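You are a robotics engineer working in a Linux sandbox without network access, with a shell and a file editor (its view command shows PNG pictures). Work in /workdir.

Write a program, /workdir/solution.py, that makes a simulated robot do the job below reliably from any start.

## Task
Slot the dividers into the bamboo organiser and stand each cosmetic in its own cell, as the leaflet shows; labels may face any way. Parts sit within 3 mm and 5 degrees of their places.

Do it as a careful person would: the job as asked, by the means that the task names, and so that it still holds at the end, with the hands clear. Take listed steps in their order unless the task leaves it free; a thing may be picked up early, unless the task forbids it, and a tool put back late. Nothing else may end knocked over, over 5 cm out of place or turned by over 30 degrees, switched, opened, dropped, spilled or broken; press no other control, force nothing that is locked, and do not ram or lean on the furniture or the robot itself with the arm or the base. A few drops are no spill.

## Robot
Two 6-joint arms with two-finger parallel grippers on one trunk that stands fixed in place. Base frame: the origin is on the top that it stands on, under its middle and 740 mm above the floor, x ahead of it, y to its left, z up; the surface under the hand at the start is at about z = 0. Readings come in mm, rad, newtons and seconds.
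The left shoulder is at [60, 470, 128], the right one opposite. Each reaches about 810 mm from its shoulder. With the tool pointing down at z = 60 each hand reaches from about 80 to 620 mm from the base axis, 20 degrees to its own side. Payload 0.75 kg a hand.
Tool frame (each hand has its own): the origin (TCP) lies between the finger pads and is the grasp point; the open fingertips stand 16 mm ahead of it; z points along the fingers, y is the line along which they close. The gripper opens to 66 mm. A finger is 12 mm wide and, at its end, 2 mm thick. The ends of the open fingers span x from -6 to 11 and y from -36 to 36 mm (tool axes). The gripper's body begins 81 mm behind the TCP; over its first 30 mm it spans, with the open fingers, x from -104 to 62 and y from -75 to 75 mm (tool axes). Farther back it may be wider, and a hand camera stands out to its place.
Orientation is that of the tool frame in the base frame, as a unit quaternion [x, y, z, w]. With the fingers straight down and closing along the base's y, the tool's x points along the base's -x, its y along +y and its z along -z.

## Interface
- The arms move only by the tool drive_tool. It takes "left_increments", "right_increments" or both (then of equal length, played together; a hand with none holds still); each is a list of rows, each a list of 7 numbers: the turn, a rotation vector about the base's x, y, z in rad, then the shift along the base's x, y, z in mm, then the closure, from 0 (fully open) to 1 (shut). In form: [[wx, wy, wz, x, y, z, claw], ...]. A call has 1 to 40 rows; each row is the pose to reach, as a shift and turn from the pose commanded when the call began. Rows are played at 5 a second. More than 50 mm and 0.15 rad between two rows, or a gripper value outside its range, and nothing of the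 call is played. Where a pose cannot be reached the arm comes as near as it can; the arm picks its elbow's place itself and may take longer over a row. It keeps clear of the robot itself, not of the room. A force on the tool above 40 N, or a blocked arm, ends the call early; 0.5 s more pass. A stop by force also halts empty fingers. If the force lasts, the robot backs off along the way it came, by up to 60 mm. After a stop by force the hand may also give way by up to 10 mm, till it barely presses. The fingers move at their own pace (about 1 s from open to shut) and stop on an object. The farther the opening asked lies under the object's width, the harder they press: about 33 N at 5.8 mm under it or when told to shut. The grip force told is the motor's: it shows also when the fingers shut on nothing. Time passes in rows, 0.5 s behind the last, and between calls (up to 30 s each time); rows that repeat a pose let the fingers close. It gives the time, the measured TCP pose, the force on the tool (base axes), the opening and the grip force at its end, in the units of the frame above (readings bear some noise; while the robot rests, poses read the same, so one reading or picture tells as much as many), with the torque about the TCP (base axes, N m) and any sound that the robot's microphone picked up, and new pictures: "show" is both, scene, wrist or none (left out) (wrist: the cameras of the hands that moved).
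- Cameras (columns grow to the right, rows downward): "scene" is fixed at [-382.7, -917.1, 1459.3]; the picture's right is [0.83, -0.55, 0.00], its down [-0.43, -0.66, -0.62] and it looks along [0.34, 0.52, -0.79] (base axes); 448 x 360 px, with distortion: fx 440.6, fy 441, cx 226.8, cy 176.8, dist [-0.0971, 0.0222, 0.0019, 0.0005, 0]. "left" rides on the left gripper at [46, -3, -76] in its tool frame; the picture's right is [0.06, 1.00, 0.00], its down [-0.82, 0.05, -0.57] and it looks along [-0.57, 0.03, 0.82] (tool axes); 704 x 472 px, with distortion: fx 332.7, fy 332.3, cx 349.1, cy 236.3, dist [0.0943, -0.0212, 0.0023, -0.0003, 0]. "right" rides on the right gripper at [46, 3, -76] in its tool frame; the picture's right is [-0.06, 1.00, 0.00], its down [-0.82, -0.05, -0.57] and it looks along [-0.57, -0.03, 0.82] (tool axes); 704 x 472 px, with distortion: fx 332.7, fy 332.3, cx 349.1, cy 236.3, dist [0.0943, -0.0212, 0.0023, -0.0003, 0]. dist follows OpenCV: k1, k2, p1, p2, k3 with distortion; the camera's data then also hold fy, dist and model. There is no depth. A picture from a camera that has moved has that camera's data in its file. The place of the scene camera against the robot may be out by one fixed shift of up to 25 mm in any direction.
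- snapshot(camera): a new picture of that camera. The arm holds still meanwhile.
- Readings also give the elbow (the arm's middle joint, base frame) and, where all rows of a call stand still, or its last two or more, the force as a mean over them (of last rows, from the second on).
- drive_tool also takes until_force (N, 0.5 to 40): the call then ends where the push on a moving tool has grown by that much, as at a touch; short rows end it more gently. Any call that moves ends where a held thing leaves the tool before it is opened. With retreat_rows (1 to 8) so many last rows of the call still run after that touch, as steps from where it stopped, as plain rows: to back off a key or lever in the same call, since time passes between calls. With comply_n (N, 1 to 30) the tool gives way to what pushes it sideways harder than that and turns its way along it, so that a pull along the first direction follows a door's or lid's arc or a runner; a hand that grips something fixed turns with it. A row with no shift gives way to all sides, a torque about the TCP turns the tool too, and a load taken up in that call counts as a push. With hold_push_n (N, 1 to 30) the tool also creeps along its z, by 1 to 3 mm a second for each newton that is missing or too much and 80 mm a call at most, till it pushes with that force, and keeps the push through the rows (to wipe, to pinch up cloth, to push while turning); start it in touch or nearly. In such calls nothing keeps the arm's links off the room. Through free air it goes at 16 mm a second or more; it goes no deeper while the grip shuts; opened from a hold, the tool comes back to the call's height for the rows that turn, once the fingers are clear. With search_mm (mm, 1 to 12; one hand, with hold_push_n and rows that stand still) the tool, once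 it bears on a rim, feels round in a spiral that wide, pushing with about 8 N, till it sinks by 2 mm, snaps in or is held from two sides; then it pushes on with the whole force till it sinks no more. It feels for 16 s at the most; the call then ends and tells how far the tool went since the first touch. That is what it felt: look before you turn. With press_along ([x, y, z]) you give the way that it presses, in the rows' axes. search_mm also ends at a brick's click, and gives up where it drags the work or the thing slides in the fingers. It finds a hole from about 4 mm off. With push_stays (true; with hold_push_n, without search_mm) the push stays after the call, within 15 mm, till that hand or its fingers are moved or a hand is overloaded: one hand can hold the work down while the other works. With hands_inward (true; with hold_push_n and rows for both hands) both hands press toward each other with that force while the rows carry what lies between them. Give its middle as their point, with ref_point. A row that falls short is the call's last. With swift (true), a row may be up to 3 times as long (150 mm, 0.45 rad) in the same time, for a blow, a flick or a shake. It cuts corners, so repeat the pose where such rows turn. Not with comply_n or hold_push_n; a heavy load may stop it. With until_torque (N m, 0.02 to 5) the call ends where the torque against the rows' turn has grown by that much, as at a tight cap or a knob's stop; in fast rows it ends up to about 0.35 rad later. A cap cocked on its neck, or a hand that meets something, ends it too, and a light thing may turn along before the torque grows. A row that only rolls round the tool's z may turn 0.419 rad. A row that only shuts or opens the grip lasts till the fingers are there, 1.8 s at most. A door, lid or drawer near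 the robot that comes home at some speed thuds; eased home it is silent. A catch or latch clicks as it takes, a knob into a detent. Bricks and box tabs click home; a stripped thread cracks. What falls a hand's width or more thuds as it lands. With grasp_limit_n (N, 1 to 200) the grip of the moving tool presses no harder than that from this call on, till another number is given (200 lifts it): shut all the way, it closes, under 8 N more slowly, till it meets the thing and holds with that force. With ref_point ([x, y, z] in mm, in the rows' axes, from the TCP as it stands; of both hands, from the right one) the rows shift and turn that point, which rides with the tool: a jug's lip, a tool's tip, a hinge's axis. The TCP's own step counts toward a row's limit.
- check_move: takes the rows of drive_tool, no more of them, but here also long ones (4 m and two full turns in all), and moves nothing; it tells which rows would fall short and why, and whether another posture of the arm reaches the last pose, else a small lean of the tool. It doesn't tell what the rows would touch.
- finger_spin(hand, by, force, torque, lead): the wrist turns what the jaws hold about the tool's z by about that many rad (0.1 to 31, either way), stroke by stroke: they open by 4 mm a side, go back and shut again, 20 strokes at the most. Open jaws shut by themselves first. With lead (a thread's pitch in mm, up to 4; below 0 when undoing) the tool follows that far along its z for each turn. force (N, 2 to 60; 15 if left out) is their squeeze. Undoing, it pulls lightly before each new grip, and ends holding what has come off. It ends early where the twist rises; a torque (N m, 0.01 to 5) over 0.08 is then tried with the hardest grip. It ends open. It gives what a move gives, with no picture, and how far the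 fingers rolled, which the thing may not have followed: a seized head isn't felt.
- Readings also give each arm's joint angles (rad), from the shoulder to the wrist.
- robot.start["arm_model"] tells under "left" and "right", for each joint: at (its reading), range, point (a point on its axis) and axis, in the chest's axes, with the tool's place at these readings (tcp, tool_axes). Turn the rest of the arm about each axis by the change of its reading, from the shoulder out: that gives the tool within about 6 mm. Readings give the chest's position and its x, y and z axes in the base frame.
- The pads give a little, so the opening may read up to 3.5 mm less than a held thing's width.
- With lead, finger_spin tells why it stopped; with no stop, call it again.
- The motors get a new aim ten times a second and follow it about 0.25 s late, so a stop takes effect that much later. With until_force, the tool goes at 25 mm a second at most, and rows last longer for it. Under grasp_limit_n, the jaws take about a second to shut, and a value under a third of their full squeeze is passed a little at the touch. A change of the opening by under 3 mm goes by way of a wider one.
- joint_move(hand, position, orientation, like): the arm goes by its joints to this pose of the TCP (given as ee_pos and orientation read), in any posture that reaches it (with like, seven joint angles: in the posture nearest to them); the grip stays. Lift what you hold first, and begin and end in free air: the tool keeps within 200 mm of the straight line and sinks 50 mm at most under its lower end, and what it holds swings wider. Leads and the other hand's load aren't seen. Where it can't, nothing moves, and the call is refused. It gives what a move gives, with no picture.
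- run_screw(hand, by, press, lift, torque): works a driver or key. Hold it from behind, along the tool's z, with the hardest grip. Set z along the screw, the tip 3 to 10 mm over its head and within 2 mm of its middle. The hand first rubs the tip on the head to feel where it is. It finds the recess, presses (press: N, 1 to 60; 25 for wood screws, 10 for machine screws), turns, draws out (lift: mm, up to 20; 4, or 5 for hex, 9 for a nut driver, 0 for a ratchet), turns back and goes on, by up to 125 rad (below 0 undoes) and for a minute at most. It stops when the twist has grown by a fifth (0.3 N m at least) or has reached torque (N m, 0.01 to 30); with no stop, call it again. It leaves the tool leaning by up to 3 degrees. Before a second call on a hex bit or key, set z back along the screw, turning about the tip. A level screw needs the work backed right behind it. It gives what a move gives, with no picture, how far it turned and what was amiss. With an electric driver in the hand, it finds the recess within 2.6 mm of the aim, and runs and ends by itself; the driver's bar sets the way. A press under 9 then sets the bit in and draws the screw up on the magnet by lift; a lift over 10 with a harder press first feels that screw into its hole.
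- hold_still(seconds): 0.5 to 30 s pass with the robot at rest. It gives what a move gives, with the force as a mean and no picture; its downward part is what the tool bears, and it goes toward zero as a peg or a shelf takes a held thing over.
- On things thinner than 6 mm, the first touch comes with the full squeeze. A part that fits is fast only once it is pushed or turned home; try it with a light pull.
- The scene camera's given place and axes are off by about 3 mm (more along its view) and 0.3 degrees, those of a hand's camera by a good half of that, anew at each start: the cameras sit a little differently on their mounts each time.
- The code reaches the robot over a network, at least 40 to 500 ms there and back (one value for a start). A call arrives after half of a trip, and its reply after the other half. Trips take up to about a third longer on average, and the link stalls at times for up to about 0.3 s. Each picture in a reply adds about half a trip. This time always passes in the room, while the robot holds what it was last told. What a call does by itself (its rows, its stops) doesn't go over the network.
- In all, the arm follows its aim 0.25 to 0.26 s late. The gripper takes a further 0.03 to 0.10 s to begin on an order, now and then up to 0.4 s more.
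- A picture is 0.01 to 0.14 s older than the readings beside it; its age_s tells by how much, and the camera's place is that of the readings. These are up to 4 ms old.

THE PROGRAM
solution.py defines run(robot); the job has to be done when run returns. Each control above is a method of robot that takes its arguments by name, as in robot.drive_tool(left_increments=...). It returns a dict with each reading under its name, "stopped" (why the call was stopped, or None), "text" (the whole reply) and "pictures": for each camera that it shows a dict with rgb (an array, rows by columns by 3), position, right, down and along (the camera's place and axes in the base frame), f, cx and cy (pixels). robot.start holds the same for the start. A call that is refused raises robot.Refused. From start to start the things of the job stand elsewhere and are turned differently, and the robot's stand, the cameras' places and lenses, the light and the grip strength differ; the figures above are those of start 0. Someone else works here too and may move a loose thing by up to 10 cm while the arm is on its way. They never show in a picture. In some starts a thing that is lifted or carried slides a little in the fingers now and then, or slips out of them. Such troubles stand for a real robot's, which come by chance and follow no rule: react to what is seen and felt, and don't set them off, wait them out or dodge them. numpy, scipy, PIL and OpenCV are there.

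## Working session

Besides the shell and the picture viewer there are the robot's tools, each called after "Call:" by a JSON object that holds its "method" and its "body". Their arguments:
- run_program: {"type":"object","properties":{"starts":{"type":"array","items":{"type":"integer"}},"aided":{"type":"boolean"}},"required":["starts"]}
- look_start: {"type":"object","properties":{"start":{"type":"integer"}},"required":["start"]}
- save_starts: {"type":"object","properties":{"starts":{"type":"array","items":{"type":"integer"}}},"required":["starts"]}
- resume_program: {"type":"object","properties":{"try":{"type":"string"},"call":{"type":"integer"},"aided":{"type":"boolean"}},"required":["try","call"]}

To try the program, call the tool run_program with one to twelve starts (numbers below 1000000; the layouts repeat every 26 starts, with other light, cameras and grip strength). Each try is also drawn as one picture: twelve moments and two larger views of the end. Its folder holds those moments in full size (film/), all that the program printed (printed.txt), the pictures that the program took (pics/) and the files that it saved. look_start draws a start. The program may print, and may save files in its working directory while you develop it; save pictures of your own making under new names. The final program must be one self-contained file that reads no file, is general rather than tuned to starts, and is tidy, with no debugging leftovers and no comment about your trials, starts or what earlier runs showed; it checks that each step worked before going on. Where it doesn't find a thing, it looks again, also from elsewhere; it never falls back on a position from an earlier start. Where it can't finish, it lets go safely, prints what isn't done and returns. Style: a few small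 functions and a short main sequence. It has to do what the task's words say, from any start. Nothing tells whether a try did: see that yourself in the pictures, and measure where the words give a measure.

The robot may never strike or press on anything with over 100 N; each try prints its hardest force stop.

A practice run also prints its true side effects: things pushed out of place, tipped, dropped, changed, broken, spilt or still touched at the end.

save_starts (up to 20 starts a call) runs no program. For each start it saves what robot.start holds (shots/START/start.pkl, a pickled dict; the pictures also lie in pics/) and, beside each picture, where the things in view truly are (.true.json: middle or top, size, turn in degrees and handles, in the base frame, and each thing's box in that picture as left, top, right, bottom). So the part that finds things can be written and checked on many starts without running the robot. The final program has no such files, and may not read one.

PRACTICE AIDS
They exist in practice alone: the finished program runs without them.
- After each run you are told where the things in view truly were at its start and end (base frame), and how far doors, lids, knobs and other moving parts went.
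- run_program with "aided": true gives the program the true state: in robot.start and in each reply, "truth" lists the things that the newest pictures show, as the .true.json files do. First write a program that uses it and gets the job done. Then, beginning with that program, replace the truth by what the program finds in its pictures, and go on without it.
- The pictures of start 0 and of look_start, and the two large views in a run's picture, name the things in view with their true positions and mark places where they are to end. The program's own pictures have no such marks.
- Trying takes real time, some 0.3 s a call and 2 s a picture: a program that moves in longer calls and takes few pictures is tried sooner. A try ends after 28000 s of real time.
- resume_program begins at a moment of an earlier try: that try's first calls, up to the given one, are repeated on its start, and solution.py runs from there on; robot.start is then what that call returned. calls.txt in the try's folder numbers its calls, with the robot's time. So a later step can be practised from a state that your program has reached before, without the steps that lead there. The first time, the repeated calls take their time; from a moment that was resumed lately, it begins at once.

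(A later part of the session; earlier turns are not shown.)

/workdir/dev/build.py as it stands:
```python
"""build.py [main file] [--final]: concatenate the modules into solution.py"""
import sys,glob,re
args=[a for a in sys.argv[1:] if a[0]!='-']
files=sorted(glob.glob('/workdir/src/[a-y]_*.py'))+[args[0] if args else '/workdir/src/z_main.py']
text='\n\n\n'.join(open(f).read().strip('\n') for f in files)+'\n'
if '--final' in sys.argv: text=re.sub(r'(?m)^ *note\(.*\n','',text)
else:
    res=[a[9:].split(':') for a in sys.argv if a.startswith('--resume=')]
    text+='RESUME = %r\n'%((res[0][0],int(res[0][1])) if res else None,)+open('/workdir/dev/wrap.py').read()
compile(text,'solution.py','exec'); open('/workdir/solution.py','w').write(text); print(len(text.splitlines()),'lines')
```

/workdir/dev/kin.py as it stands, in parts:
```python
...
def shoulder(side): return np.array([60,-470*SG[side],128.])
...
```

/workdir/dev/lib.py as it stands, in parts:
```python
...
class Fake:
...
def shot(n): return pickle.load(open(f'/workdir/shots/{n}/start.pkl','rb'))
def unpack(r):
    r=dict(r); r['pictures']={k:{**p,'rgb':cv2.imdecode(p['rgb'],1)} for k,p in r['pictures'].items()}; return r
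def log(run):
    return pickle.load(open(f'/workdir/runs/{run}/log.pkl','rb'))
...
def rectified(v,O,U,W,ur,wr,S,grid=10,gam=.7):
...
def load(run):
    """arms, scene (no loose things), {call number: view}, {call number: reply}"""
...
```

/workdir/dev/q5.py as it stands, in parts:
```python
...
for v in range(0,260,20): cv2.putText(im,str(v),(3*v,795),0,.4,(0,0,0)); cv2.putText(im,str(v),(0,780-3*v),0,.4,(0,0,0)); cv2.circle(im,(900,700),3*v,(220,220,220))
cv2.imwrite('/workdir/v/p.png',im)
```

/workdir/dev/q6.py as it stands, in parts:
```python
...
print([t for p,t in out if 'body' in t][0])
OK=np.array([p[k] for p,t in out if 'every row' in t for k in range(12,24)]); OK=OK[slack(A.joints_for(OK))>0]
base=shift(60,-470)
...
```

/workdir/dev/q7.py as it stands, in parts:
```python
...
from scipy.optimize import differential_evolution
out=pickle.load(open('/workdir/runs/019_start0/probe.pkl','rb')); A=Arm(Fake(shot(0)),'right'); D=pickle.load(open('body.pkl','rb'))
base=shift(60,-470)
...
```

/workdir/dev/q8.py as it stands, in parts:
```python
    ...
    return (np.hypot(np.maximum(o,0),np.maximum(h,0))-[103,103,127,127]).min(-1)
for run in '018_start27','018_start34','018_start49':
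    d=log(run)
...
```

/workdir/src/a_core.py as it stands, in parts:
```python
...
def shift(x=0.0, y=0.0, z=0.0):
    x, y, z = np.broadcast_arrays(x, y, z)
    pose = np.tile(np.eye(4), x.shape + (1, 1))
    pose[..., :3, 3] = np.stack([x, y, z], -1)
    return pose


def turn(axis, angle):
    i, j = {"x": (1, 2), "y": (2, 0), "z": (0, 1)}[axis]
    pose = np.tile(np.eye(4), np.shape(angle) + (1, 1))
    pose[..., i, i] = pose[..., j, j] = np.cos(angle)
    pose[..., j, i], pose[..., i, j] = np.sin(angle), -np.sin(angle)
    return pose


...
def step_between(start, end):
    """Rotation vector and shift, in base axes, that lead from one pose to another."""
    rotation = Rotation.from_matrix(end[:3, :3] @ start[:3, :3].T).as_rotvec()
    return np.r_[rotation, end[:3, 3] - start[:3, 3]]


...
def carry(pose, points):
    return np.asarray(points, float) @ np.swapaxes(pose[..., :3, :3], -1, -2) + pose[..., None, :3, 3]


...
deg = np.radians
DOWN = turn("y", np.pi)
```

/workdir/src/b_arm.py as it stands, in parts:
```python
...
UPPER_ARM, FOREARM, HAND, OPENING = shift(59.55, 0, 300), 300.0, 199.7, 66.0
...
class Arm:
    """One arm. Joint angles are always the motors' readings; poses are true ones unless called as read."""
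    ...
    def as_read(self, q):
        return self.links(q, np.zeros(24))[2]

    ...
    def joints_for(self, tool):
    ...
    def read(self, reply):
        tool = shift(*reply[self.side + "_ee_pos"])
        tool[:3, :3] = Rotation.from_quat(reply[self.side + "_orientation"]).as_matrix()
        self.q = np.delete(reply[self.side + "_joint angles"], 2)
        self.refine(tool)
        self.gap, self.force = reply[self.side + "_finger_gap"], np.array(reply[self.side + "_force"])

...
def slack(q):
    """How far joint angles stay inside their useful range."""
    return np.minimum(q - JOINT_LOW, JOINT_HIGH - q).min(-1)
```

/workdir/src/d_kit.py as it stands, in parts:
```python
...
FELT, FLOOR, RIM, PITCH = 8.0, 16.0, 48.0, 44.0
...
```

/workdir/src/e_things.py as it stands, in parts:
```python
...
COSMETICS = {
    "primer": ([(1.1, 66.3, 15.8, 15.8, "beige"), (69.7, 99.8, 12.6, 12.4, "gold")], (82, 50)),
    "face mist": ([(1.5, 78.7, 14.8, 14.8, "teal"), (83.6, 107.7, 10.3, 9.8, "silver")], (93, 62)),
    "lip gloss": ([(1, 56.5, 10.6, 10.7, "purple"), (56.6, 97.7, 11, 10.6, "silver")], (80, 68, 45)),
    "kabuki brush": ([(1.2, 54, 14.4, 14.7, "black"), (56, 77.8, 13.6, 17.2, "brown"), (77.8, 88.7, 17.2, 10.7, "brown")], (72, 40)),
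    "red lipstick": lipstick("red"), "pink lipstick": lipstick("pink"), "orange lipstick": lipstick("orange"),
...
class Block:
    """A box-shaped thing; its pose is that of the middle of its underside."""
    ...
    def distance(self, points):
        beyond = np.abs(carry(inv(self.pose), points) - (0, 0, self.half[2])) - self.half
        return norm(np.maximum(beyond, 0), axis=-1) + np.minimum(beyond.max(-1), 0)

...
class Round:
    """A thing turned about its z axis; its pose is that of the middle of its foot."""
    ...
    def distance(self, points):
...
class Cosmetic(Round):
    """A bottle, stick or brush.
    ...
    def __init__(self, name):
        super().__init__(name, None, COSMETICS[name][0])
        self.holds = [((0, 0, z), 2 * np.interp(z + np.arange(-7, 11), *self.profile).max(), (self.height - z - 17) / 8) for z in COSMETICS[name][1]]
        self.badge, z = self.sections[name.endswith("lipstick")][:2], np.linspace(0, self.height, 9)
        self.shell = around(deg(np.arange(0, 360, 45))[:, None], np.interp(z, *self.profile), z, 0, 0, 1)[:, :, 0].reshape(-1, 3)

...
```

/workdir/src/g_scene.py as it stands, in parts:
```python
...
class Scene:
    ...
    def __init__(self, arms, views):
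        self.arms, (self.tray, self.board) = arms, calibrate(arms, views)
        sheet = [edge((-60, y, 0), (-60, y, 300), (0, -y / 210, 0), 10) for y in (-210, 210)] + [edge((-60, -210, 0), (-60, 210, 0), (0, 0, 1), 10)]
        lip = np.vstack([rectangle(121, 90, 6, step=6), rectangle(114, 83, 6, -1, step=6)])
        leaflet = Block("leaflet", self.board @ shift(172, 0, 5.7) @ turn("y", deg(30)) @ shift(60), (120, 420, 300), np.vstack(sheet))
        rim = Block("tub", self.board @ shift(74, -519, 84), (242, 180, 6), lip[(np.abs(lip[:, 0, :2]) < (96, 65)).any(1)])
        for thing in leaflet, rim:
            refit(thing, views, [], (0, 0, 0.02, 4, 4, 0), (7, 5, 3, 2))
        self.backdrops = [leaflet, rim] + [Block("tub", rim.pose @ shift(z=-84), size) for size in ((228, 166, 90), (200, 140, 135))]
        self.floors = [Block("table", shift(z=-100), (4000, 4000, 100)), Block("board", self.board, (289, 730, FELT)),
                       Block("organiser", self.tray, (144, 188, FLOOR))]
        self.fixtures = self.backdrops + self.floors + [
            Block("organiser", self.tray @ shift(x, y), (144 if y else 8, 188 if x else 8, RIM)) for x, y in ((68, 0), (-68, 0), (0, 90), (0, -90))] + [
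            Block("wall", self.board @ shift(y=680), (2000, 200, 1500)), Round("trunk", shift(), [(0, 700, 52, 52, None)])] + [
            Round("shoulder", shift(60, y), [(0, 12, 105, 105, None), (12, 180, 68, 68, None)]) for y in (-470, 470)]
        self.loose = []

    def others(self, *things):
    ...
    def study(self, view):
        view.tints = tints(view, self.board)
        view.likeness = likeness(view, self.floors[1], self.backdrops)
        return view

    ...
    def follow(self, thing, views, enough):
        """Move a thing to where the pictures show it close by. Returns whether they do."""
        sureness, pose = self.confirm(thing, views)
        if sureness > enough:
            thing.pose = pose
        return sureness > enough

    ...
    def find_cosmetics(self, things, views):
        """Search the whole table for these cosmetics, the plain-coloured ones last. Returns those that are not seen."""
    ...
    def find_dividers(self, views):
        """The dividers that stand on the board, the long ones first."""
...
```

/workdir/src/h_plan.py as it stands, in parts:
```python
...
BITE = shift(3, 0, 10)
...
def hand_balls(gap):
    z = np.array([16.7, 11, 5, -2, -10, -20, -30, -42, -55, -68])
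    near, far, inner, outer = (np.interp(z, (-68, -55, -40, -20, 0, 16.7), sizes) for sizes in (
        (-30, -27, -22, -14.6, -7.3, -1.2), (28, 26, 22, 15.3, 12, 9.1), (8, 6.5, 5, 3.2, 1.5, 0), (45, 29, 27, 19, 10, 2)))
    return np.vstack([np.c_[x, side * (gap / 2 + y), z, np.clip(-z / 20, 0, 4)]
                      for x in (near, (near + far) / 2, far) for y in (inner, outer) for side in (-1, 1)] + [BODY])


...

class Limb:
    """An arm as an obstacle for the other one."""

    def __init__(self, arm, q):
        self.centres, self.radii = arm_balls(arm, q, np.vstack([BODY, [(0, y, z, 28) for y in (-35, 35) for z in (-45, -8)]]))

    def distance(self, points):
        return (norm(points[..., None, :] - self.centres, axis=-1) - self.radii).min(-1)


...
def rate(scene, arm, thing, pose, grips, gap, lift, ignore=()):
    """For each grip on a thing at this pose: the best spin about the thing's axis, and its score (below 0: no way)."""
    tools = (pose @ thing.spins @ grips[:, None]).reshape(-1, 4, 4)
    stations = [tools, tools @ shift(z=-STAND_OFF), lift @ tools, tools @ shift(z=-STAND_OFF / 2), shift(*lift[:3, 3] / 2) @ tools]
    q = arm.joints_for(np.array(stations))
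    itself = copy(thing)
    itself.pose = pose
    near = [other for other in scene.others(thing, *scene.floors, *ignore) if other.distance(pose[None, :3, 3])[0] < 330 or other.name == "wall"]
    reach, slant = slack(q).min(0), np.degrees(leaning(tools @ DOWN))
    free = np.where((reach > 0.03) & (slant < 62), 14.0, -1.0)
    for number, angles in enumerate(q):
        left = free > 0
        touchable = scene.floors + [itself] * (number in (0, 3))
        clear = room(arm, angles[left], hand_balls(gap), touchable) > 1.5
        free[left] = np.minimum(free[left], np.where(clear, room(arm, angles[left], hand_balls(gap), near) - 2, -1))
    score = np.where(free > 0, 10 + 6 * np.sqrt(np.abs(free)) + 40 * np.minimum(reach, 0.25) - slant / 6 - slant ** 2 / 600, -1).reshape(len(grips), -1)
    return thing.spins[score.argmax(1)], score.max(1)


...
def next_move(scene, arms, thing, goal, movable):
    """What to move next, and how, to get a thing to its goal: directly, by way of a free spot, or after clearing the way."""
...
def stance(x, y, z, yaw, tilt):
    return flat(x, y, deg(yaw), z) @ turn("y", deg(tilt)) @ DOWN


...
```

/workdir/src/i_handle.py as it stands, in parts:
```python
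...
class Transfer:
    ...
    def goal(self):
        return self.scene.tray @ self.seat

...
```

```bash
cd /workdir/dev && export OMP_NUM_THREADS=1 OPENBLAS_NUM_THREADS=1 && cat > q9.py <<'E'
from lib import *
d=log('018_start27'); A=Arm(Fake(unpack(d['start'])),'right')
for n in 451,453:
    nm,a,r=d['calls'][n-1]; print(nm); 
    if 'right_increments' in a: print(np.array(a['right_increments'])[-11:]); print(r['text'])
E
python q9.py; cat > m_probe.py <<'E'
def run(robot):
    arm = Arm(robot, "right"); out = []
    arm.follow([arm.joints_for(stance(230, -330, 230, 0, 10))], 35, 0)
    for pos, zs in ((85, -352), (82,)), ((157, -382), (56,)), ((151, -370), (72,)):
        for z, tilt, spin in product(zs, range(-60, 61, 15), range(0, 360, 30)):
            T = shift(*pos) @ turn("z", deg(spin)) @ shift(z=z) @ turn("y", deg(tilt)) @ DOWN @ inv(BITE)
            path = T @ shift(z=np.arange(-80, 21, 5.0))
            q = arm.joints_for(path)
            if slack(q[6:17]).min() < 0.02: continue
            poses = [*arm.as_read(np.linspace(arm.q, q[0], 8)[1:-1]), *path]
            rows = [[*map(float, step_between(arm.aim, p)), 0.4] for p in poses]
            try: reply = robot.check_move(right_increments=rows)
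            except robot.Refused as e: print(e); continue
            out.append((pos, z, tilt, spin, np.array(poses), reply["text"]))
    _pickle.dump(out, open("probe.pkl", "wb")); print(len(out), out[0][-1][:600])
E
cd .. && python dev/build.py dev/m_probe.py
```

```text
drive_tool
[[  -0.18    0.55   -1.01    6.44 -207.69   -6.83    0.52]
 [  -0.19    0.61   -1.1    -3.04 -219.8    -5.34    0.52]
 [  -0.2     0.65   -1.11    0.9  -219.91  -25.7     0.52]
 [  -0.21    0.64   -1.1     3.46 -218.98  -48.68    0.52]
 [  -0.21    0.64   -1.1     4.29 -218.67  -71.43    0.52]
 [  -0.21    0.64   -1.1     3.34 -219.23  -93.92    0.52]
 [  -0.21    0.64   -1.1     0.61 -220.64 -115.99    0.52]
 [  -0.21    0.64   -1.09   -3.84 -222.88 -137.46    0.52]
 [  -0.21    0.64   -1.09   -3.84 -222.88 -137.46    0.52]
 [  -0.21    0.64   -1.09   -3.84 -222.88 -137.46    0.52]
 [  -0.19    0.63   -1.1    -1.96 -221.58 -133.84    0.52]]
clock: 1090.7
left_ee_pos: [397.9, 367.0, 279.9]
left_orientation: [0.019, 0.999, 0.009, 0.029]
left_force: [0.5, 0.2, 0.5]
left_wrist_torque: [0.05, 0.1, 0.01]
left_finger_gap: 65.9
left_gripper_force: 0.0
left_joint angles: [0.316, -0.04, 0.0, 1.447, -0.035, 1.686, 0.272]
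left_elbow: [104.9, 455.1, 429.9]
right_ee_pos: [183.7, -391.6, 107.2]
right_orientation: [0.14, 0.976, 0.006, -0.167]
right_force: [3.8, 1.4, -0.3]
right_wrist_torque: [-0.09, -0.02, -0.02]
right_finger_gap: 31.1
right_gripper_force: 0.0
right_joint angles: [0.339, -0.429, 0.0, 2.447, 0.166, 1.419, 0.574]
right_elbow: [-7.0, -494.0, 426.0]
right joints allow a turn about the tool's z of: [2.443, -3.491]
chest position: [0.0, -0.1, 127.8]
chest axes: [[1.0, 0.0, 0.0], [0.0, 1.0, 0.0], [0.0, 0.0, 1.0]]
drive_tool
[[ -0.01   0.02   0.    -3.45   1.06 -12.06   0.52]
 [ -0.01   0.02   0.    -6.25   1.68 -18.69   0.52]
 [ -0.01   0.02   0.    -8.99   2.31 -25.24   0.52]
 [ -0.01   0.02   0.   -11.69   2.94 -31.71   0.52]
 [ -0.01   0.02   0.   -14.42   3.52 -38.08   0.52]
 [ -0.     0.02   0.   -17.01   4.16 -44.34   0.52]
 [ -0.     0.02   0.   -19.7    4.69 -50.5    0.52]
 [ -0.     0.02   0.   -19.7    4.69 -50.5    0.52]
 [ -0.     0.02   0.   -19.7    4.69 -50.5    0.52]
 [  0.     0.     0.   -16.21   5.05 -47.37   0.52]]
clock: 1092.9
left_ee_pos: [397.9, 367.0, 279.9]
left_orientation: [0.019, 0.999, 0.009, 0.029]
left_force: [0.0, -0.2, -0.2]
left_wrist_torque: [0.09, 0.05, -0.03]
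left_finger_gap: 65.9
left_gripper_force: 0.2
left_joint angles: [0.316, -0.04, 0.0, 1.447, -0.035, 1.686, 0.272]
left_elbow: [104.9, 455.1, 429.9]
right_ee_pos: [177.3, -390.8, 87.1]
right_orientation: [0.141, 0.975, 0.005, -0.17]
right_force: [1.7, -1.4, 2.8]
right_wrist_torque: [-0.04, 0.1, 0.07]
right_finger_gap: 31.1
right_gripper_force: 0.0
right_joint angles: [0.353, -0.403, 0.0, 2.506, 0.175, 1.342, 0.574]
right_elbow: [1.0, -492.0, 426.7]
right hand out of reach, approached as far as the arm can: row 4 (row 4: the arm would meet the robot's body; short by 9.0 mm and 0.0 rad)
right joints allow a turn about the tool's z of: [2.443, -1.92]
chest position: [0.0, -0.1, 127.8]
chest axes: [[1.0, 0.0, 0.0], [0.0, 1.0, 0.0], [0.0, 0.0, 1.0]]
1328 lines
```

Call:
{"method": "run_program", "body": {"starts": [27]}}

```text
start 27: the program ran to its end; ended at 91 s after 262 calls; force stops 0; side effects: none; picture: runs/020_start27/film.png
truly, at the start (base frame, mm): long divider middle [253.0, 263.0, 26.0], turned -90.0 degrees; long divider middle [307.0, 263.0, 26.0], turned -90.0 degrees; short divider middle [361.0, 263.0, 26.0], turned -90.0 degrees; short divider middle [415.0, 263.0, 26.0], turned -90.0 degrees; short divider middle [469.0, 263.0, 26.0], turned -90.0 degrees; face mist middle [226.0, -32.0, 62.0], turned -153.0 degrees; lip gloss middle [397.0, -297.0, 57.0], turned -90.0 degrees; kabuki brush middle [498.0, 35.0, 54.0], turned -153.0 degrees; red lipstick middle [509.0, -296.0, 46.0], turned 127.0 degrees; pink lipstick middle [283.0, -387.0, 11.0], turned 179.0 degrees; orange lipstick middle [464.0, -119.0, 46.0], turned -99.0 degrees; blush stick middle [478.0, -45.0, 43.0], turned -177.0 degrees; blue nail varnish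 middle [224.0, -94.0, 45.0], turned 77.0 degrees; green nail varnish middle [159.0, -383.0, 37.0], turned -121.0 degrees; pink t-shirt middle [434.0, -506.0, 41.0], its own corners (two of the hem, then the upper outer ends) [[515.0, -510.0, 6.0], [429.0, -529.0, 6.0], [413.0, -424.0, 15.0], [492.0, -565.0, 10.0]], the middle of its top edge [339.0, -453.0, 6.0], 16% lying open; small washing tub middle [440.0, -502.0, 45.0], turned 90.0 degrees
truly, at the end (base frame, mm): long divider middle [253.0, 263.0, 26.0], turned -90.0 degrees; long divider middle [307.0, 263.0, 26.0], turned -90.0 degrees; short divider middle [361.0, 263.0, 26.0], turned -90.0 degrees; short divider middle [415.0, 263.0, 26.0], turned -90.0 degrees; short divider middle [469.0, 263.0, 26.0], turned -90.0 degrees; primer bottle middle [152.0, -273.0, 50.0], turned -135.0 degrees; face mist middle [226.0, -32.0, 62.0], turned -153.0 degrees; lip gloss middle [397.0, -297.0, 57.0], turned -90.0 degrees; kabuki brush middle [498.0, 35.0, 54.0], turned -153.0 degrees; red lipstick middle [509.0, -296.0, 46.0], turned 127.0 degrees; pink lipstick middle [283.0, -387.0, 11.0], turned 179.0 degrees; blush stick middle [478.0, -45.0, 43.0], turned -177.0 degrees; blue nail varnish middle [224.0, -94.0, 45.0], turned 77.0 degrees; green nail varnish middle [159.0, -383.0, 37.0], turned -121.0 degrees; yellow nail varnish middle [163.0, -211.0, 37.0], turned -141.0 degrees; bamboo organiser middle [345.0, 18.0, 28.0], turned -90.0 degrees
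261 right hand would fall short: row 17, 18, 19, 20, 21, 22, 23, 24, 25, 26, 27 (row 17: the arm would meet the robot's body; short by 4.0 mm and 0.0 rad; no clear posture reaches the last pose from here)
calls 262 pics 0 cpu 1 real 143
```

```bash
cd /workdir/dev && export OMP_NUM_THREADS=1 OPENBLAS_NUM_THREADS=1 && cat > q10.py <<'E'
from lib import *
import re,collections
out=pickle.load(open('/workdir/runs/020_start27/probe.pkl','rb'))
G=collections.defaultdict(dict); pairs=[]
for pos,z,tilt,spin,poses,t in out:
    m=re.search(r'\(row (\d+): ([^;]*);',t)
    s='ok' if not m else ('%d'%(-80+5*(int(m[1])-7)) if 'body' in m[2] else 'j%s'%m[1])
    if m and 'body' in m[2] and int(m[1])>7: pairs.append((poses[int(m[1])-2],poses[int(m[1])-1]))
    G[pos][tilt,spin]=s
pickle.dump(np.array(pairs),open('body2.pkl','wb'))
for pos,g in G.items():
    print(pos,' first bad depth along tool z (0 = grasp); phi',np.degrees(np.arctan2(pos[1]+470,pos[0]-60)).round())
    print('    ',*['%4d'%s for s in range(0,360,30)])
    for t in range(-60,61,15): print('%4d'%t,*['%4s'%g.get((t,s),'.') for s in range(0,360,30)])
E
python q10.py
```

```text
(85, -352)  first bad depth along tool z (0 = grasp); phi 78.0
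        0   30   60   90  120  150  180  210  240  270  300  330
 -60  -30    .    .    .  -85  -30  -20    .    .    .    .  -30
 -45  -20    .    .    .  -80  -20  -15   j7    .    .  -15  -20
 -30  -15  -70    .  -85  -75  -15  -15   j7    .    .  -15  -15
 -15  -10  -10   -5  -10  -10  -10  -10   j7    .    .  -10  -10
   0  -10   -5   -5    0  -10  -10  -10   j7   j6    0  -10  -10
  15  -10   -5    0    0  -10  -10   j7   j6   j6  -25  -10  -10
  30  -15  -10    0    0  -15  -15   j7   j6    .  -90  -75  -15
  45  -15  -10    0    5  -15  -20   j7    .    .    .  -80  -20
  60  -20  -15    5    5  -15  -30  -80    .    .    .  -85  -30
(157, -382)  first bad depth along tool z (0 = grasp); phi 42.0
        0   30   60   90  120  150  180  210  240  270  300  330
 -60  -85    .    .  -80  -70  -40    .    .    .    .  -40  -80
 -45  -85    .    .  -80  -50  -45  -15    .    .  -15  -40  -50
 -30  -80    .    .  -50  -40  -40  -25    .    .  -20  -40  -40
 -15  -35  -30  -30  -35  -35  -35  -30    .    .  -30  -35  -35
   0  -30    5   10  -30  -30  -30  -30   j7   -5  -30  -30  -30
  15  -30   20   ok  -30  -35  -35   j7   j6  -45  -35  -35  -30
  30  -25   10   15  -25  -40  -40  -80    .    .  -55  -40  -40
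  45  -20   10   10  -15  -40  -50  -85    .    .  -80  -50  -45
  60  -15   10   10  -10  -40  -80  -85    .    .  -80  -70  -45
(151, -370)  first bad depth along tool z (0 = grasp); phi 48.0
        0   30   60   90  120  150  180  210  240  270  300  330
 -60  -85    .    .  -80  -40  -35  -10    .    .    .  -20  -40
 -45  -80    .    .  -80  -25  -25  -15    .    .    0  -20  -25
 -30  -50  -80  -80  -35  -20  -20  -15    .    .   -5  -20  -20
 -15  -15    0   ok  -15  -15  -15  -15    .    .   -5  -15  -15
   0  -15   20   ok  -15  -15  -15  -15   j7   ok  -15  -15  -15
  15  -15   20   ok  -10  -15  -15   j7   j6  -30  -15  -15  -15
  30  -15   10   ok   -5  -20  -20   j7   j6  -85  -45  -20  -20
  45  -15   10   ok    0  -20  -25  -80    .    .  -80  -25  -25
  60  -15   10   20    0  -20  -40  -85    .    .  -80  -40  -35
```

```bash
cd /workdir/dev && export OMP_NUM_THREADS=1 OPENBLAS_NUM_THREADS=1 && cat > q11.py <<'E'
from lib import *
import re
base=shift(60,-470); A=Arm(Fake(shot(0)),'right')
D=np.concatenate([pickle.load(open(f,'rb')) for f in ('body.pkl','body2.pkl')])
OK=[p[k] for p,t in pickle.load(open('/workdir/runs/019_start0/probe.pkl','rb')) if 'every row' in t for k in range(12,24)]
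OK+=[p for *_,P,t in pickle.load(open('/workdir/runs/020_start27/probe.pkl','rb')) if 'every row' in t for p in P[-8:]]
OK=np.array(OK); OK=np.concatenate([OK[slack(A.joints_for(OK))>0],D[:,0]]); pickle.dump((OK,D),open('body3.pkl','wb'))
B=hand_balls(66); P=carry(inv(base)@OK,B[:120,:3]).reshape(-1,3); Q=carry(inv(base)@D[:,1],B[:120,:3]).reshape(-1,3)
ims=[]
for lo,hi in (-20,30),(30,60),(60,75),(75,85),(85,95),(95,115):
    im=np.full((480,480,3),255,np.uint8)
    for v in range(-100,220,20): 
        cv2.line(im,(160+int(1.5*v),0),(160+int(1.5*v),480),(225,225,225)); cv2.line(im,(0,360-int(1.5*v)),(480,360-int(1.5*v)),(225,225,225))
    cv2.circle(im,(160,360),150,(255,180,180))
    for X,col in (Q,(0,0,255)),(P,(0,120,0)):
        for x in X[(X[:,2]>lo)&(X[:,2]<=hi)]: cv2.circle(im,(int(160+1.5*x[0]),int(360-1.5*x[1])),1,col,-1)
    cv2.putText(im,str((lo,hi)),(5,15),0,.5,(0,0,0)); ims.append(im)
cv2.imwrite('/workdir/v/p.png',np.vstack([np.hstack(ims[:3]),np.hstack(ims[3:])]))
E
python q11.py
```

```text
(no output)
```

View /workdir/v/p.png

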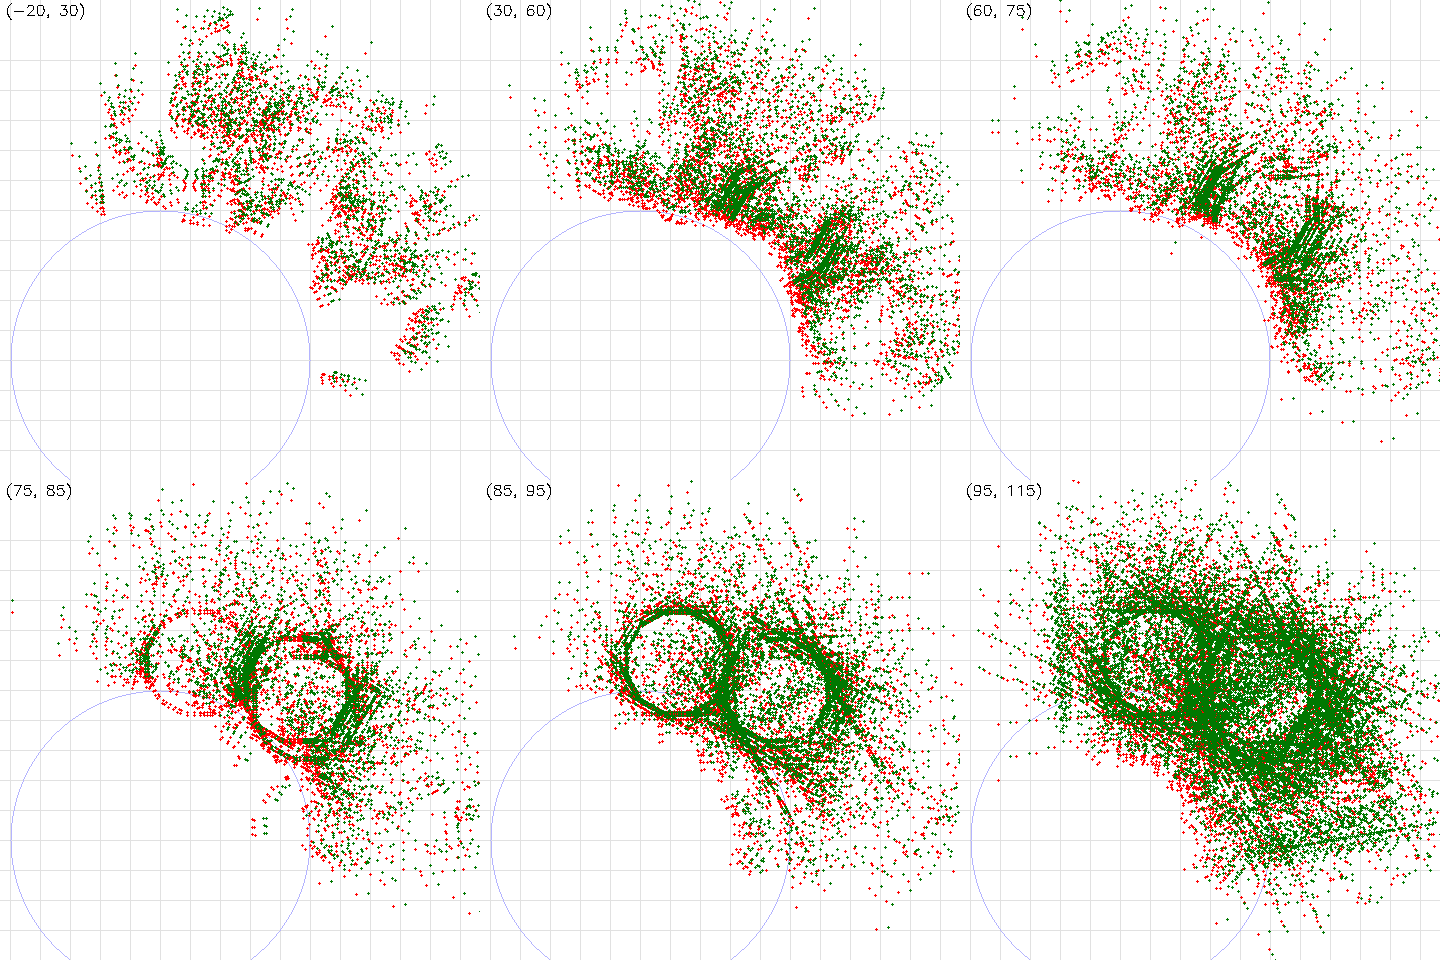

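```bash
cd /workdir/dev && export OMP_NUM_THREADS=1 OPENBLAS_NUM_THREADS=1 && cat > q12.py <<'E'
from lib import *
from scipy.optimize import minimize
base=shift(60,-470); OK,D=pickle.load(open('body3.pkl','rb'))
B=hand_balls(66); grp=np.r_[np.zeros(120),np.ones(18),2,2,3*np.ones(6),4*np.ones(4)].astype(int)
Pa,Pb=(carry(inv(base)@X,B[:,:3]) for X in (D[:,0],D[:,1]))
def ext(o,h): return np.hypot(np.maximum(o,0),np.maximum(h,0))+np.minimum(np.maximum(o,h),0)
def dist(P,p,kind):
    x,y,z=np.moveaxis(P,-1,0)
    if kind=='rbox': o=ext(x-p[0]+p[2],y-p[1]+p[2])-p[2]
    elif kind=='oct': o=np.max([x-p[0],y-p[1],(x+y)/2**.5-p[2]],0)
    else: o=np.hypot(x-p[0],y-p[1])-p[2]
    return np.minimum(ext(o+p[6]*(z-40)/100,z-p[3]),ext(np.hypot(x,y)-p[4],z-p[5]))
for kind,x0 in ('rbox',[105,105,60]),('oct',[108,108,120]),('cyl',[5,5,110]):
    def ev(p):
        m=np.r_[0,p[7:]][grp]+B[:,3]
        return (dist(Pa,p,kind)-m),(dist(Pb,p,kind)-m)
    def cost(p):
        a,b=ev(p); return np.mean(np.maximum(-a.min(1),0)+np.maximum(b.min(1),0))
    x=np.array(x0+[82,55,130,1,-5,-5,-5,-5.])
    for it in range(3): x=minimize(cost,x,method='Nelder-Mead',options=dict(maxfev=700,initial_simplex=x+np.eye(12,11,-1)*8/(1+it))).x
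    a,b=ev(x); print(kind,x,round(cost(x),2),np.percentile(a.min(1),[0,5,50]),np.percentile(b.min(1),[50,90,95,100]),np.bincount(grp[b.argmin(1)]),flush=True)
    bad=np.argsort(-b.min(1))[:12]
    for k in bad: print('   ',b[k].min().round(),grp[b[k].argmin()],Pb[k,b[k].argmin()],(inv(base)@D[k,1])[:3,3],D[k,1][:3,2])
E
timeout 550 python q12.py
```

```text
rbox [110.68 104.46  94.98  84.16  53.91 128.95   0.81 -19.45 -14.91  -1.2  -22.52] 1.69 [-13.58  -5.4    1.69] [-2.26  2.93  5.22 20.79] [361   0   1   2]
    21.0 0 [ 47.12  80.34 104.95] [ 58.44  71.06 142.  ] [ 0.69 -0.17 -0.7 ]
    17.0 0 [ 13.54  62.38 142.94] [ 47.55  78.94 154.11] [-0.25  0.43 -0.87]
    17.0 0 [ 13.89  61.77 142.54] [ 44.95  83.44 157.11] [-0.25  0.43 -0.87]
    15.0 0 [ -8.   109.21  98.59] [ 25.   106.04 115.03] [ 0.    0.26 -0.97]
    15.0 0 [ 57.38 107.76  93.42] [ 84.37  88.52 109.86] [ 0.13  0.22 -0.97]
    15.0 0 [  8.67  65.   138.21] [ -7.39  99.3  152.78] [ 0.43  0.25 -0.87]
    10.0 0 [ 40.35  48.   135.13] [ 63.6  100.   125.46] [ 0.5   0.   -0.87]
    8.0 0 [27.07 72.27 92.41] [ 52.93  54.53 116.96] [ 0.15 -0.18 -0.97]
    8.0 0 [  8.51  56.92 136.36] [ 10.66  99.43 149.91] [-0.41  0.34 -0.85]
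    8.0 0 [61.44 92.4  91.91] [ 88.43  73.16 108.35] [ 0.13  0.22 -0.97]
    8.0 0 [ 16.82  57.79 134.67] [ -6.3  107.82 117.31] [ 0.32  0.23 -0.92]
    7.0 0 [ 33.61  40.96 135.71] [ 43.03  72.14 158.64] [ 0.48 -0.03 -0.88]
oct [105.25 103.93 108.52  83.76  54.72 129.43  -1.44  -2.91 -15.44  -3.46  23.13] 1.91 [-13.18  -5.8    1.76] [-2.    3.55  5.43 21.19] [360   0   0   2   2]
    21.0 0 [ 47.12  80.34 104.95] [ 58.44  71.06 142.  ] [ 0.69 -0.17 -0.7 ]
    16.0 0 [ 13.54  62.38 142.94] [ 47.55  78.94 154.11] [-0.25  0.43 -0.87]
    16.0 0 [ 13.89  61.77 142.54] [ 44.95  83.44 157.11] [-0.25  0.43 -0.87]
    15.0 0 [ -8.   109.21  98.59] [ 25.   106.04 115.03] [ 0.    0.26 -0.97]
    14.0 0 [  8.67  65.   138.21] [ -7.39  99.3  152.78] [ 0.43  0.25 -0.87]
    12.0 0 [ 55.65 108.76  93.42] [ 84.37  88.52 109.86] [ 0.13  0.22 -0.97]
    9.0 0 [ 40.35  48.   135.13] [ 63.6  100.   125.46] [ 0.5   0.   -0.87]
    9.0 0 [27.07 72.27 92.41] [ 52.93  54.53 116.96] [ 0.15 -0.18 -0.97]
    8.0 0 [61.44 92.4  91.91] [ 88.43  73.16 108.35] [ 0.13  0.22 -0.97]
    7.0 0 [  8.51  56.92 136.36] [ 10.66  99.43 149.91] [-0.41  0.34 -0.85]
    7.0 0 [82.66 80.93 59.32] [ 72.87 119.54  59.95] [-0.38 -0.52 -0.77]
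    7.0 0 [ -8.51 108.82  88.86] [ 25.   115.72 102.09] [ 0.    0.26 -0.97]
cyl [  2.13  -6.39 115.21  84.1   53.91 128.98   1.92  -5.56 -14.84  -6.28   9.88] 1.73 [-13.52  -5.83   1.65] [-2.23  2.56  4.27 20.85] [362   0   1   1]
    21.0 0 [ 47.12  80.34 104.95] [ 58.44  71.06 142.  ] [ 0.69 -0.17 -0.7 ]
    17.0 0 [ 13.54  62.38 142.94] [ 47.55  78.94 154.11] [-0.25  0.43 -0.87]
    17.0 0 [ 13.89  61.77 142.54] [ 44.95  83.44 157.11] [-0.25  0.43 -0.87]
    16.0 0 [ 57.38 107.76  93.42] [ 84.37  88.52 109.86] [ 0.13  0.22 -0.97]
    15.0 0 [  8.67  65.   138.21] [ -7.39  99.3  152.78] [ 0.43  0.25 -0.87]
    15.0 0 [ -8.   109.21  98.59] [ 25.   106.04 115.03] [ 0.    0.26 -0.97]
    10.0 0 [ 40.35  48.   135.13] [ 63.6  100.   125.46] [ 0.5   0.   -0.87]
    8.0 0 [27.07 72.27 92.41] [ 52.93  54.53 116.96] [ 0.15 -0.18 -0.97]
    8.0 0 [  8.51  56.92 136.36] [ 10.66  99.43 149.91] [-0.41  0.34 -0.85]
    8.0 0 [59.7  93.4  91.91] [ 88.43  73.16 108.35] [ 0.13  0.22 -0.97]
    7.0 0 [ 16.82  57.79 134.67] [ -6.3  107.82 117.31] [ 0.32  0.23 -0.92]
    7.0 0 [ 33.61  40.96 135.71] [ 43.03  72.14 158.64] [ 0.48 -0.03 -0.88]
```

```bash
cd /workdir && grep -n -A3 -B8 "TROUBLE\|Traceback" runs/016_start15/notes.txt | head -60; cat runs/016_start15/printed.txt | head; sed -n 38,50p runs/016_start15/calls.txt | cut -c1-260; cd dev; python - <<'E'
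from lib import *
d=log('016_start15')
for n in 43,44,45,46:
    nm,a,r=d['calls'][n-1]; print(n,nm,r['stopped'],r['clock'],r['left_ee_pos'],r['left_finger_gap'],len(a.get('left_increments',[])))
print(d['calls'][44][2]['text'][-700:])
import glob
for f in sorted(glob.glob('/workdir/runs/01[0-8]*/log.pkl')):
    d=pickle.load(open(f,'rb'))
    s=[(n,r['stopped'][:50]) for n,(nm,a,r) in enumerate(d['calls'],1) if r.get('stopped')]
    if s: print(f,len(d['calls']),s)
E
```

```text
48-[36] refit blush stick [-3.59 -0.71 -1.18 -2.4  -2.92 -1.59] [1.34 5.6  0.46 0.15 0.2  0.28] [0.45 0.34 0.46 0.36 0.43 0.44 0.24 0.28]
49-[36] pin blush stick 8 1.10 0.00
50-[36] missing []
51-[36] MOVE long divider left 42.45 [255.45 262.83   8.  ] [368.53  17.4   16.  ] [0. 0. 0.]
52-[36] route 22 0 [391.46 367.72 281.59] [255.56 287.83 240.  ]
53-[39] confirm long divider 1.09 0.89 1.09 [-0.    0.   -0.05 -0.29  0.24 -0.  ]
54-[43] gripped long divider 3.20 4 [ 0.01 -0.19 -0.05  0.31 -0.28 -0.53] [ 0.4 -1.7  0.3]
55-[44] route 22 0 [255.48 287.96 240.  ] [393.62  85.42 240.  ]
56:[45] TROUBLE the left arm stopped short (stopped in row 8 (left hand): the held thing left the tool; the commanded pose is now the measured one)
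57-[47] route 22 0 [257.39 288.04 270.92] [390. 370. 280.]
58-[85] refit rim [ 0.   -0.   -0.04 -0.01 -0.13 -0.02] [0.   0.   0.03 0.03 0.03 0.03] [0.98 0.91 0.98 0.95 0.98 0.85 0.97 0.98 0.93 0.8  0.96 0.94 0.98 0.96 0.95]
59-[85] confirm long divider 0.43 0.23 0.43 [ 0.   -0.    0.35  0.79 -1.02 -0.  ]
--
68-[85] confirm orange lipstick 1.53 0.79 1.53 [-0.01 -0.24 -0.04  0.11 -0.02  0.08]
69-[85] confirm blue nail varnish 1.30 0.89 1.30 [-0.    0.   -0.    0.   -0.15  0.  ]
70-[85] confirm green nail varnish 1.38 0.84 1.38 [-0.    0.    0.   -0.06 -0.17 -0.  ]
71-[85] confirm yellow nail varnish 1.11 0.75 1.11 [-0.    0.    0.    0.07 -0.18  0.  ]
72-[85] confirm primer 1.55 0.77 1.55 [ 0.   -0.   -0.   -0.02 -0.08 -0.  ]
73-[85] confirm kabuki brush 1.27 0.69 1.27 [ 0.   -0.    0.   -0.01 -0.21  0.  ]
74-[85] confirm blush stick 1.42 0.85 1.42 [-0.09  0.   -0.05  0.13 -0.21 -0.14]
75-[85] gone ['long divider']
76:Traceback (most recent call last):
77-  File "solution.py", line 1294, in run
78-    Transfer(scene, thing, move).perform()
79-    ~~~~~~~~~~~~~~~~~~~~~~~~~~~~~~~~~~~~^^
--
90-    self.send([self.as_read(q - self.sag(q) + push) for q, push in goals], self.closure)
91-    ~~~~~~~~~^^^^^^^^^^^^^^^^^^^^^^^^^^^^^^^^^^^^^^^^^^^^^^^^^^^^^^^^^^^^^^^^^^^^^^^^^^^
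92-  File "solution.py", line 173, in send
93-    raise Trouble(f"the {self.side} arm stopped short ({reply['stopped'] or 'out of reach'})")
94-<run_path>.Trouble: the left arm stopped short (stopped in row 8 (left hand): the held thing left the tool; the commanded pose is now the measured one)
95-
96-During handling of the above exception, another exception occurred:
97-
98:Traceback (most recent call last):
99-  File "solution.py", line 1359, in run
100-    _run(_LOG)
101-    ~~~~^^^^^^
Trouble: the left arm stopped short (stopped in row 8 (left hand): the held thing left the tool; the commanded pose is now the measured one)
"solution.py", line 1301, in run
    take_stock(scene, arms)
    ~~~~~~~~~~^^^^^^^^^^^^^
  File "solution.py", line 1271, in take_stock
    raise SystemError("divider gone")
SystemError: divider gone

calls 85 pics 33 cpu 12 real 219
38 96.1 s drive_tool
39 96.2 s snapshot
40 98.8 s drive_tool
41 100.2 s drive_tool
42 101.7 s drive_tool
43 103.1 s drive_tool
44 105.9 s drive_tool
45 108.1 s drive_tool
46 109.8 s drive_tool
47 112.6 s drive_tool
48 114.1 s drive_tool
49 119.1 s drive_tool
50 120.5 s drive_tool
43 drive_tool None 103.1 [254.2, 287.4, 34.8] 3.2 2
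44 drive_tool None 105.9 [254.2, 288.0, 89.7] 3.0 11
45 drive_tool stopped in row 8 (left hand): the held thing left the tool; the commanded pose is now the measured one 108.1 [257.8, 285.1, 223.3] 0.0 31
46 drive_tool None 109.8 [257.1, 286.2, 222.6] 8.0 2
 0.0
left_gripper_force: 18.8
left_joint angles: [0.744, -0.283, 0.0, 1.887, 0.01, 1.552, 2.347]
left_elbow: [40.0, 487.9, 433.1]
right_ee_pos: [391.5, -370.0, 279.7]
right_orientation: [0.0, 1.0, -0.001, 0.001]
right_force: [3.2, 0.8, 2.3]
right_wrist_torque: [0.04, 0.08, 0.02]
right_finger_gap: 65.9
right_gripper_force: 0.1
right_joint angles: [0.295, -0.031, 0.0, 1.435, -0.002, 1.737, 0.293]
right_elbow: [107.9, -455.2, 429.8]
left joints allow a turn about the tool's z of: [5.411, -0.698]
chest position: [-0.1, -0.1, 127.9]
chest axes: [[1.0, 0.0, 0.0], [0.0, 1.0, 0.0], [0.0, 0.0, 1.0]]
stopped in row 8 (left hand): the held thing left the tool; the commanded pose is now the measured one
/workdir/runs/015_start5/log.pkl 313 [(273, 'stopped in row 3 (right hand): the force on the to')]
/workdir/runs/016_start15/log.pkl 85 [(45, 'stopped in row 8 (left hand): the held thing left ')]
```

```bash
cd /workdir && export OMP_NUM_THREADS=1 OPENBLAS_NUM_THREADS=1 && python - <<'E'
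import re
def sub(f,a,b):
    s=open(f).read(); assert s.count(a)==1,(f,a,s.count(a)); open(f,'w').write(s.replace(a,b))
sub('src/h_plan.py','''class Limb:''','''def leeway(arm, q):
    """How far a hand keeps from its arm's base, as the robot reckons it: by the readings and with the fingers open."""
    base = Round("shoulder", shift(*arm.shoulder[:2, 3]), [(0, 85, 111, 111, None), (85, 170, 60, 60, None)])
    return base.distance(carry(arm.as_read(q), hand_balls(OPENING)[:, :3])).min(-1)


class Limb:''')
sub('src/h_plan.py','''    free = np.where((reach > 0.03) & (slant < 62), 14.0, -1.0)
''','''    free = np.where((reach > 0.03) & (slant < 62), np.minimum(leeway(arm, q[:3]).min(0) - 4, 14), -1)
''')
sub('src/h_plan.py','''    score = np.where(free > 0, 10 + 6 * np.sqrt(np.abs(free)) + 40 * np.minimum(reach, 0.25) - slant / 6 - slant ** 2 / 600, -1).reshape(len(grips), -1)
''','''    score = 10 + 6 * np.sqrt(np.abs(free)) + 40 * np.minimum(reach, 0.25) - slant / 6 - slant ** 2 / 600
    for mishap in scene.mishaps:
        score *= np.where(norm((tools - mishap) * (70, 70, 70, 1), axis=(1, 2)) < 60, 0.7, 1)
    score = np.where(free > 0, score, -1).reshape(len(grips), -1)
''')
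sub('src/g_scene.py','''        self.loose = []
''','''        self.loose, self.mishaps = [], []
''')
sub('src/e_things.py','''"gold")], (82, 50)),''','''"gold")], (82, 50, 91)),''')
sub('src/e_things.py','''"silver")], (93, 62)),''','''"silver")], (93, 62, 100)),''')
sub('src/e_things.py','''(80, 68, 45)),''','''(80, 68, 45, 90)),''')
sub('src/e_things.py','''        self.holds = [((0, 0, z), 2 * np.interp(z + np.arange(-7, 11), *self.profile).max(), (self.height - z - 17) / 8) for z in COSMETICS[name][1]]
''','''        self.holds = [((0, 0, z), 2 * np.interp(z + np.arange(-7, 11), *self.profile).max(), (self.height - z - 17) / 8 + 5 * (z > self.height - 12))
                      for z in COSMETICS[name][1]]
''')
E
cd dev && cat w2.py | head -40; cat > q13.py <<'E'
from lib import *
for run,name in ('018_start27','green nail varnish'),('018_start34','kabuki brush'),('018_start49','primer'):
    arms,S,V,R=load(run); views=[S.study(v) for v in list(V.values())[:16]]
    D=S.find_dividers(views); C=[Cosmetic(n) for n in COSMETICS]; S.loose=list(D); S.stands=[Block("stand", t.pose, (110, 20, 12)) for t in D]; print(S.find_cosmetics(C,views))
    k=list(COSMETICS).index(name); th=C[k]; goal=S.tray@shift(PITCH * (1 - k // 4), PITCH * (1.5 - k % 4), FLOOR)
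    for t in C[:k]: S.loose.remove(t)
    for it in range(3):
        who,m=next_move(S,arms,th,goal,C[k:]); T=who.pose@m.spin@m.grip
        print(run,who.name,who.pose[:3,3],m.score,m.arm.side,'bite',(m.grip@BITE)[:3,3],'z',T[:3,2],'y',T[:3,1],'leeway',leeway(m.arm,m.arm.joints_for(T)),m.goal[:3,3]); S.mishaps.append(T)
E
python q13.py
```

```text
from lib import *
import lib,time
KEY=dict(zip(COSMETICS,NAMES))
def goals(S,D,C):
    G=[S.tray@flat(x,0,deg(90),FLOOR) for x in(22,-22)]+[S.tray@flat(0,y,0,FLOOR) for y in(-44,0,44)]
    cell={n:S.tray@shift(44-44*(k//4),66-44*(k%4),FLOOR) for k,n in enumerate(COSMETICS)}
    return list(zip(D,G))+[(c,cell[c.name]) for c in C]
def world(n):
    run=[r for r in RUNS if r.endswith('start%d'%n)]
    if run:
        arms,views,tray,board=calibrated(run[0]); lib.calibrate=lambda a,v:(tray,board); S=Scene(arms,views)
        f=f'/workdir/dev/world{n}.pkl'
        if not os.path.exists(f):
            for v in views: S.study(v)
            D=S.find_dividers(views); S.loose=list(D); C=[Cosmetic(k) for k in COSMETICS]; print(S.find_cosmetics(C,views)); pickle.dump([t.pose for t in D+C],open(f,'wb'))
        P=pickle.load(open(f,'rb')); D=[Divider('long' if k<2 else 'short',P[k]) for k in range(5)]; C=[Cosmetic(k) for k in COSMETICS]
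        for c,p in zip(C,P[5:]): c.pose=p
    else:
        F=Fake(shot(n)); arms=[Arm(F,s) for s in('left','right')]; T=truth(n); tray=true_tray(n)
        lib.calibrate=lambda a,v:(tray,tray@shift(20)); S=Scene(arms,[])
        D=[Divider('long' if k<2 else 'short',tray@flat(-92+54*k,245,deg(90),8)) for k in range(5)]; C=[]
        for name in COSMETICS:
            t=T.get(KEY[name])
            if t: c=Cosmetic(name); C.append(c); c.pose=shift(*t['centre'][:2],t['foot_top_z'][0])
    S.loose=D+C; S.stands=[Block('stand',d.pose,(110,20,12)) for d in D]
    return arms,S,D,C
def dry(n):
    arms,S,D,C=world(n); out=[]; t0=time.time(); todo=goals(S,D,C); wishes=[]
    lib.note=lambda *w: wishes.append(w[1:3]) if w[0]=='route' else None
    for a in arms: a.q=a.joints_for(stance(330,-400*a.sign,280,0,0))
    for k,(th,goal) in enumerate(todo):
        for it in range(5):
            try: who,m=next_move(S,arms,th,goal,[t for t,_ in todo[k:] if t in C])
            except Trouble as e: out.append('FAIL '+th.name); th.pose=goal; break
            a=m.arm; tool=who.pose@m.spin@m.grip; end=m.goal@m.grip; fin=who is th and norm(m.goal[:3,3]-goal[:3,3])<1
            sl=lambda t:np.degrees(leaning(t@DOWN))
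            try:
                route(S,a,a.joints_for(tool@shift(z=-STAND_OFF)),hand_balls(m.width+14)); a.q=a.joints_for(m.lift@tool)
                load=carry(inv(tool)@who.pose,who.shell); route(S,a,a.joints_for(shift(z=LIFT)@end),np.vstack([hand_balls(m.width),np.c_[load,0*load[:,0]]]),who)
            except Trouble: out.append('NOROUTE')
[]
018_start27 green nail varnish [ 157.33 -382.56   -0.  ] 38.08429525078692 right bite [ 0.  0. 56.] z [-0.12 -0.12 -0.98] y [-0.71  0.71  0.  ] leeway 16.527069348043526 [296.71  41.71  16.  ]
018_start27 green nail varnish [ 157.33 -382.56   -0.  ] 29.073503334789468 right bite [ 0.  0. 56.] z [-0.12 -0.12 -0.98] y [-0.71  0.71  0.  ] leeway 16.527069348043526 [296.71  41.71  16.  ]
018_start27 green nail varnish [ 157.33 -382.56   -0.  ] 27.186117003677502 right bite [ 0.  0. 56.] z [-0.54 -0.54 -0.64] y [-0.71  0.71  0.  ] leeway 14.121847001669764 [296.71  41.71  16.  ]
[]
018_start34 kabuki brush [ 151.3  -369.86   -0.  ] 40.65411098721511 right bite [ 0.  0. 72.] z [-0.12 -0.12 -0.98] y [-0.71  0.71 -0.  ] leeway 20.39745787481803 [338.74 -98.24  16.  ]
018_start34 kabuki brush [ 151.3  -369.86   -0.  ] 30.906124350289197 right bite [ 0.  0. 72.] z [-0.12 -0.12 -0.98] y [-0.71  0.71 -0.  ] leeway 20.39745787481803 [338.74 -98.24  16.  ]
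018_start34 kabuki brush [ 151.3  -369.86   -0.  ] 29.987444320484983 right bite [ 0.  0. 72.] z [-0.54 -0.54 -0.64] y [-0.71  0.71 -0.  ] leeway 20.340603503988433 [338.74 -98.24  16.  ]
[]
018_start49 primer [  85.39 -352.2     0.  ] 18.248717318343637 right bite [ 0.  0. 91.] z [-0.17 -0.62 -0.77] y [-0.97  0.26 -0.  ] leeway 6.167680654333019 [339.03  88.14  16.  ]
018_start49 primer [  85.39 -352.2     0.  ] 13.568598782079166 right bite [ 0.  0. 91.] z [-0.17 -0.62 -0.77] y [-0.97  0.26 -0.  ] leeway 6.167680654333019 [339.03  88.14  16.  ]
018_start49 primer [  85.39 -352.2     0.  ] 10.292515806694034 right bite [ 0.  0. 91.] z [-0.17 -0.62 -0.77] y [-0.97  0.26 -0.  ] leeway 6.167680654333019 [339.03  88.14  16.  ]
```

```bash
cd /workdir/dev && export OMP_NUM_THREADS=1 OPENBLAS_NUM_THREADS=1 && cat > q14.py <<'E'
from lib import *
arms,S,V,R=load('016_start15'); ks=list(V); print(ks)
views=[V[k] for k in ks[-16:]]
ims=[rectified(v,(0,0,20),(1,0,0),(0,1,0),(170,420),(160,400),2,grid=0) for v in views[:7]]
ims.append(rectified(views[3],(0,0,8),(1,0,0),(0,1,0),(170,420),(160,400),2,grid=10))
cv2.imwrite('/workdir/v/p.png',np.vstack([np.hstack(ims[:4]),np.hstack(ims[4:])]))
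print(S.tray[:3,3])
E
python q14.py
```

```text
[3, 5, 7, 9, 11, 13, 15, 19, 21, 23, 25, 27, 29, 31, 33, 35, 39, 52, 54, 56, 58, 60, 62, 64, 68, 70, 72, 74, 76, 78, 80, 82, 84]
[346.53  17.48   0.  ]
```

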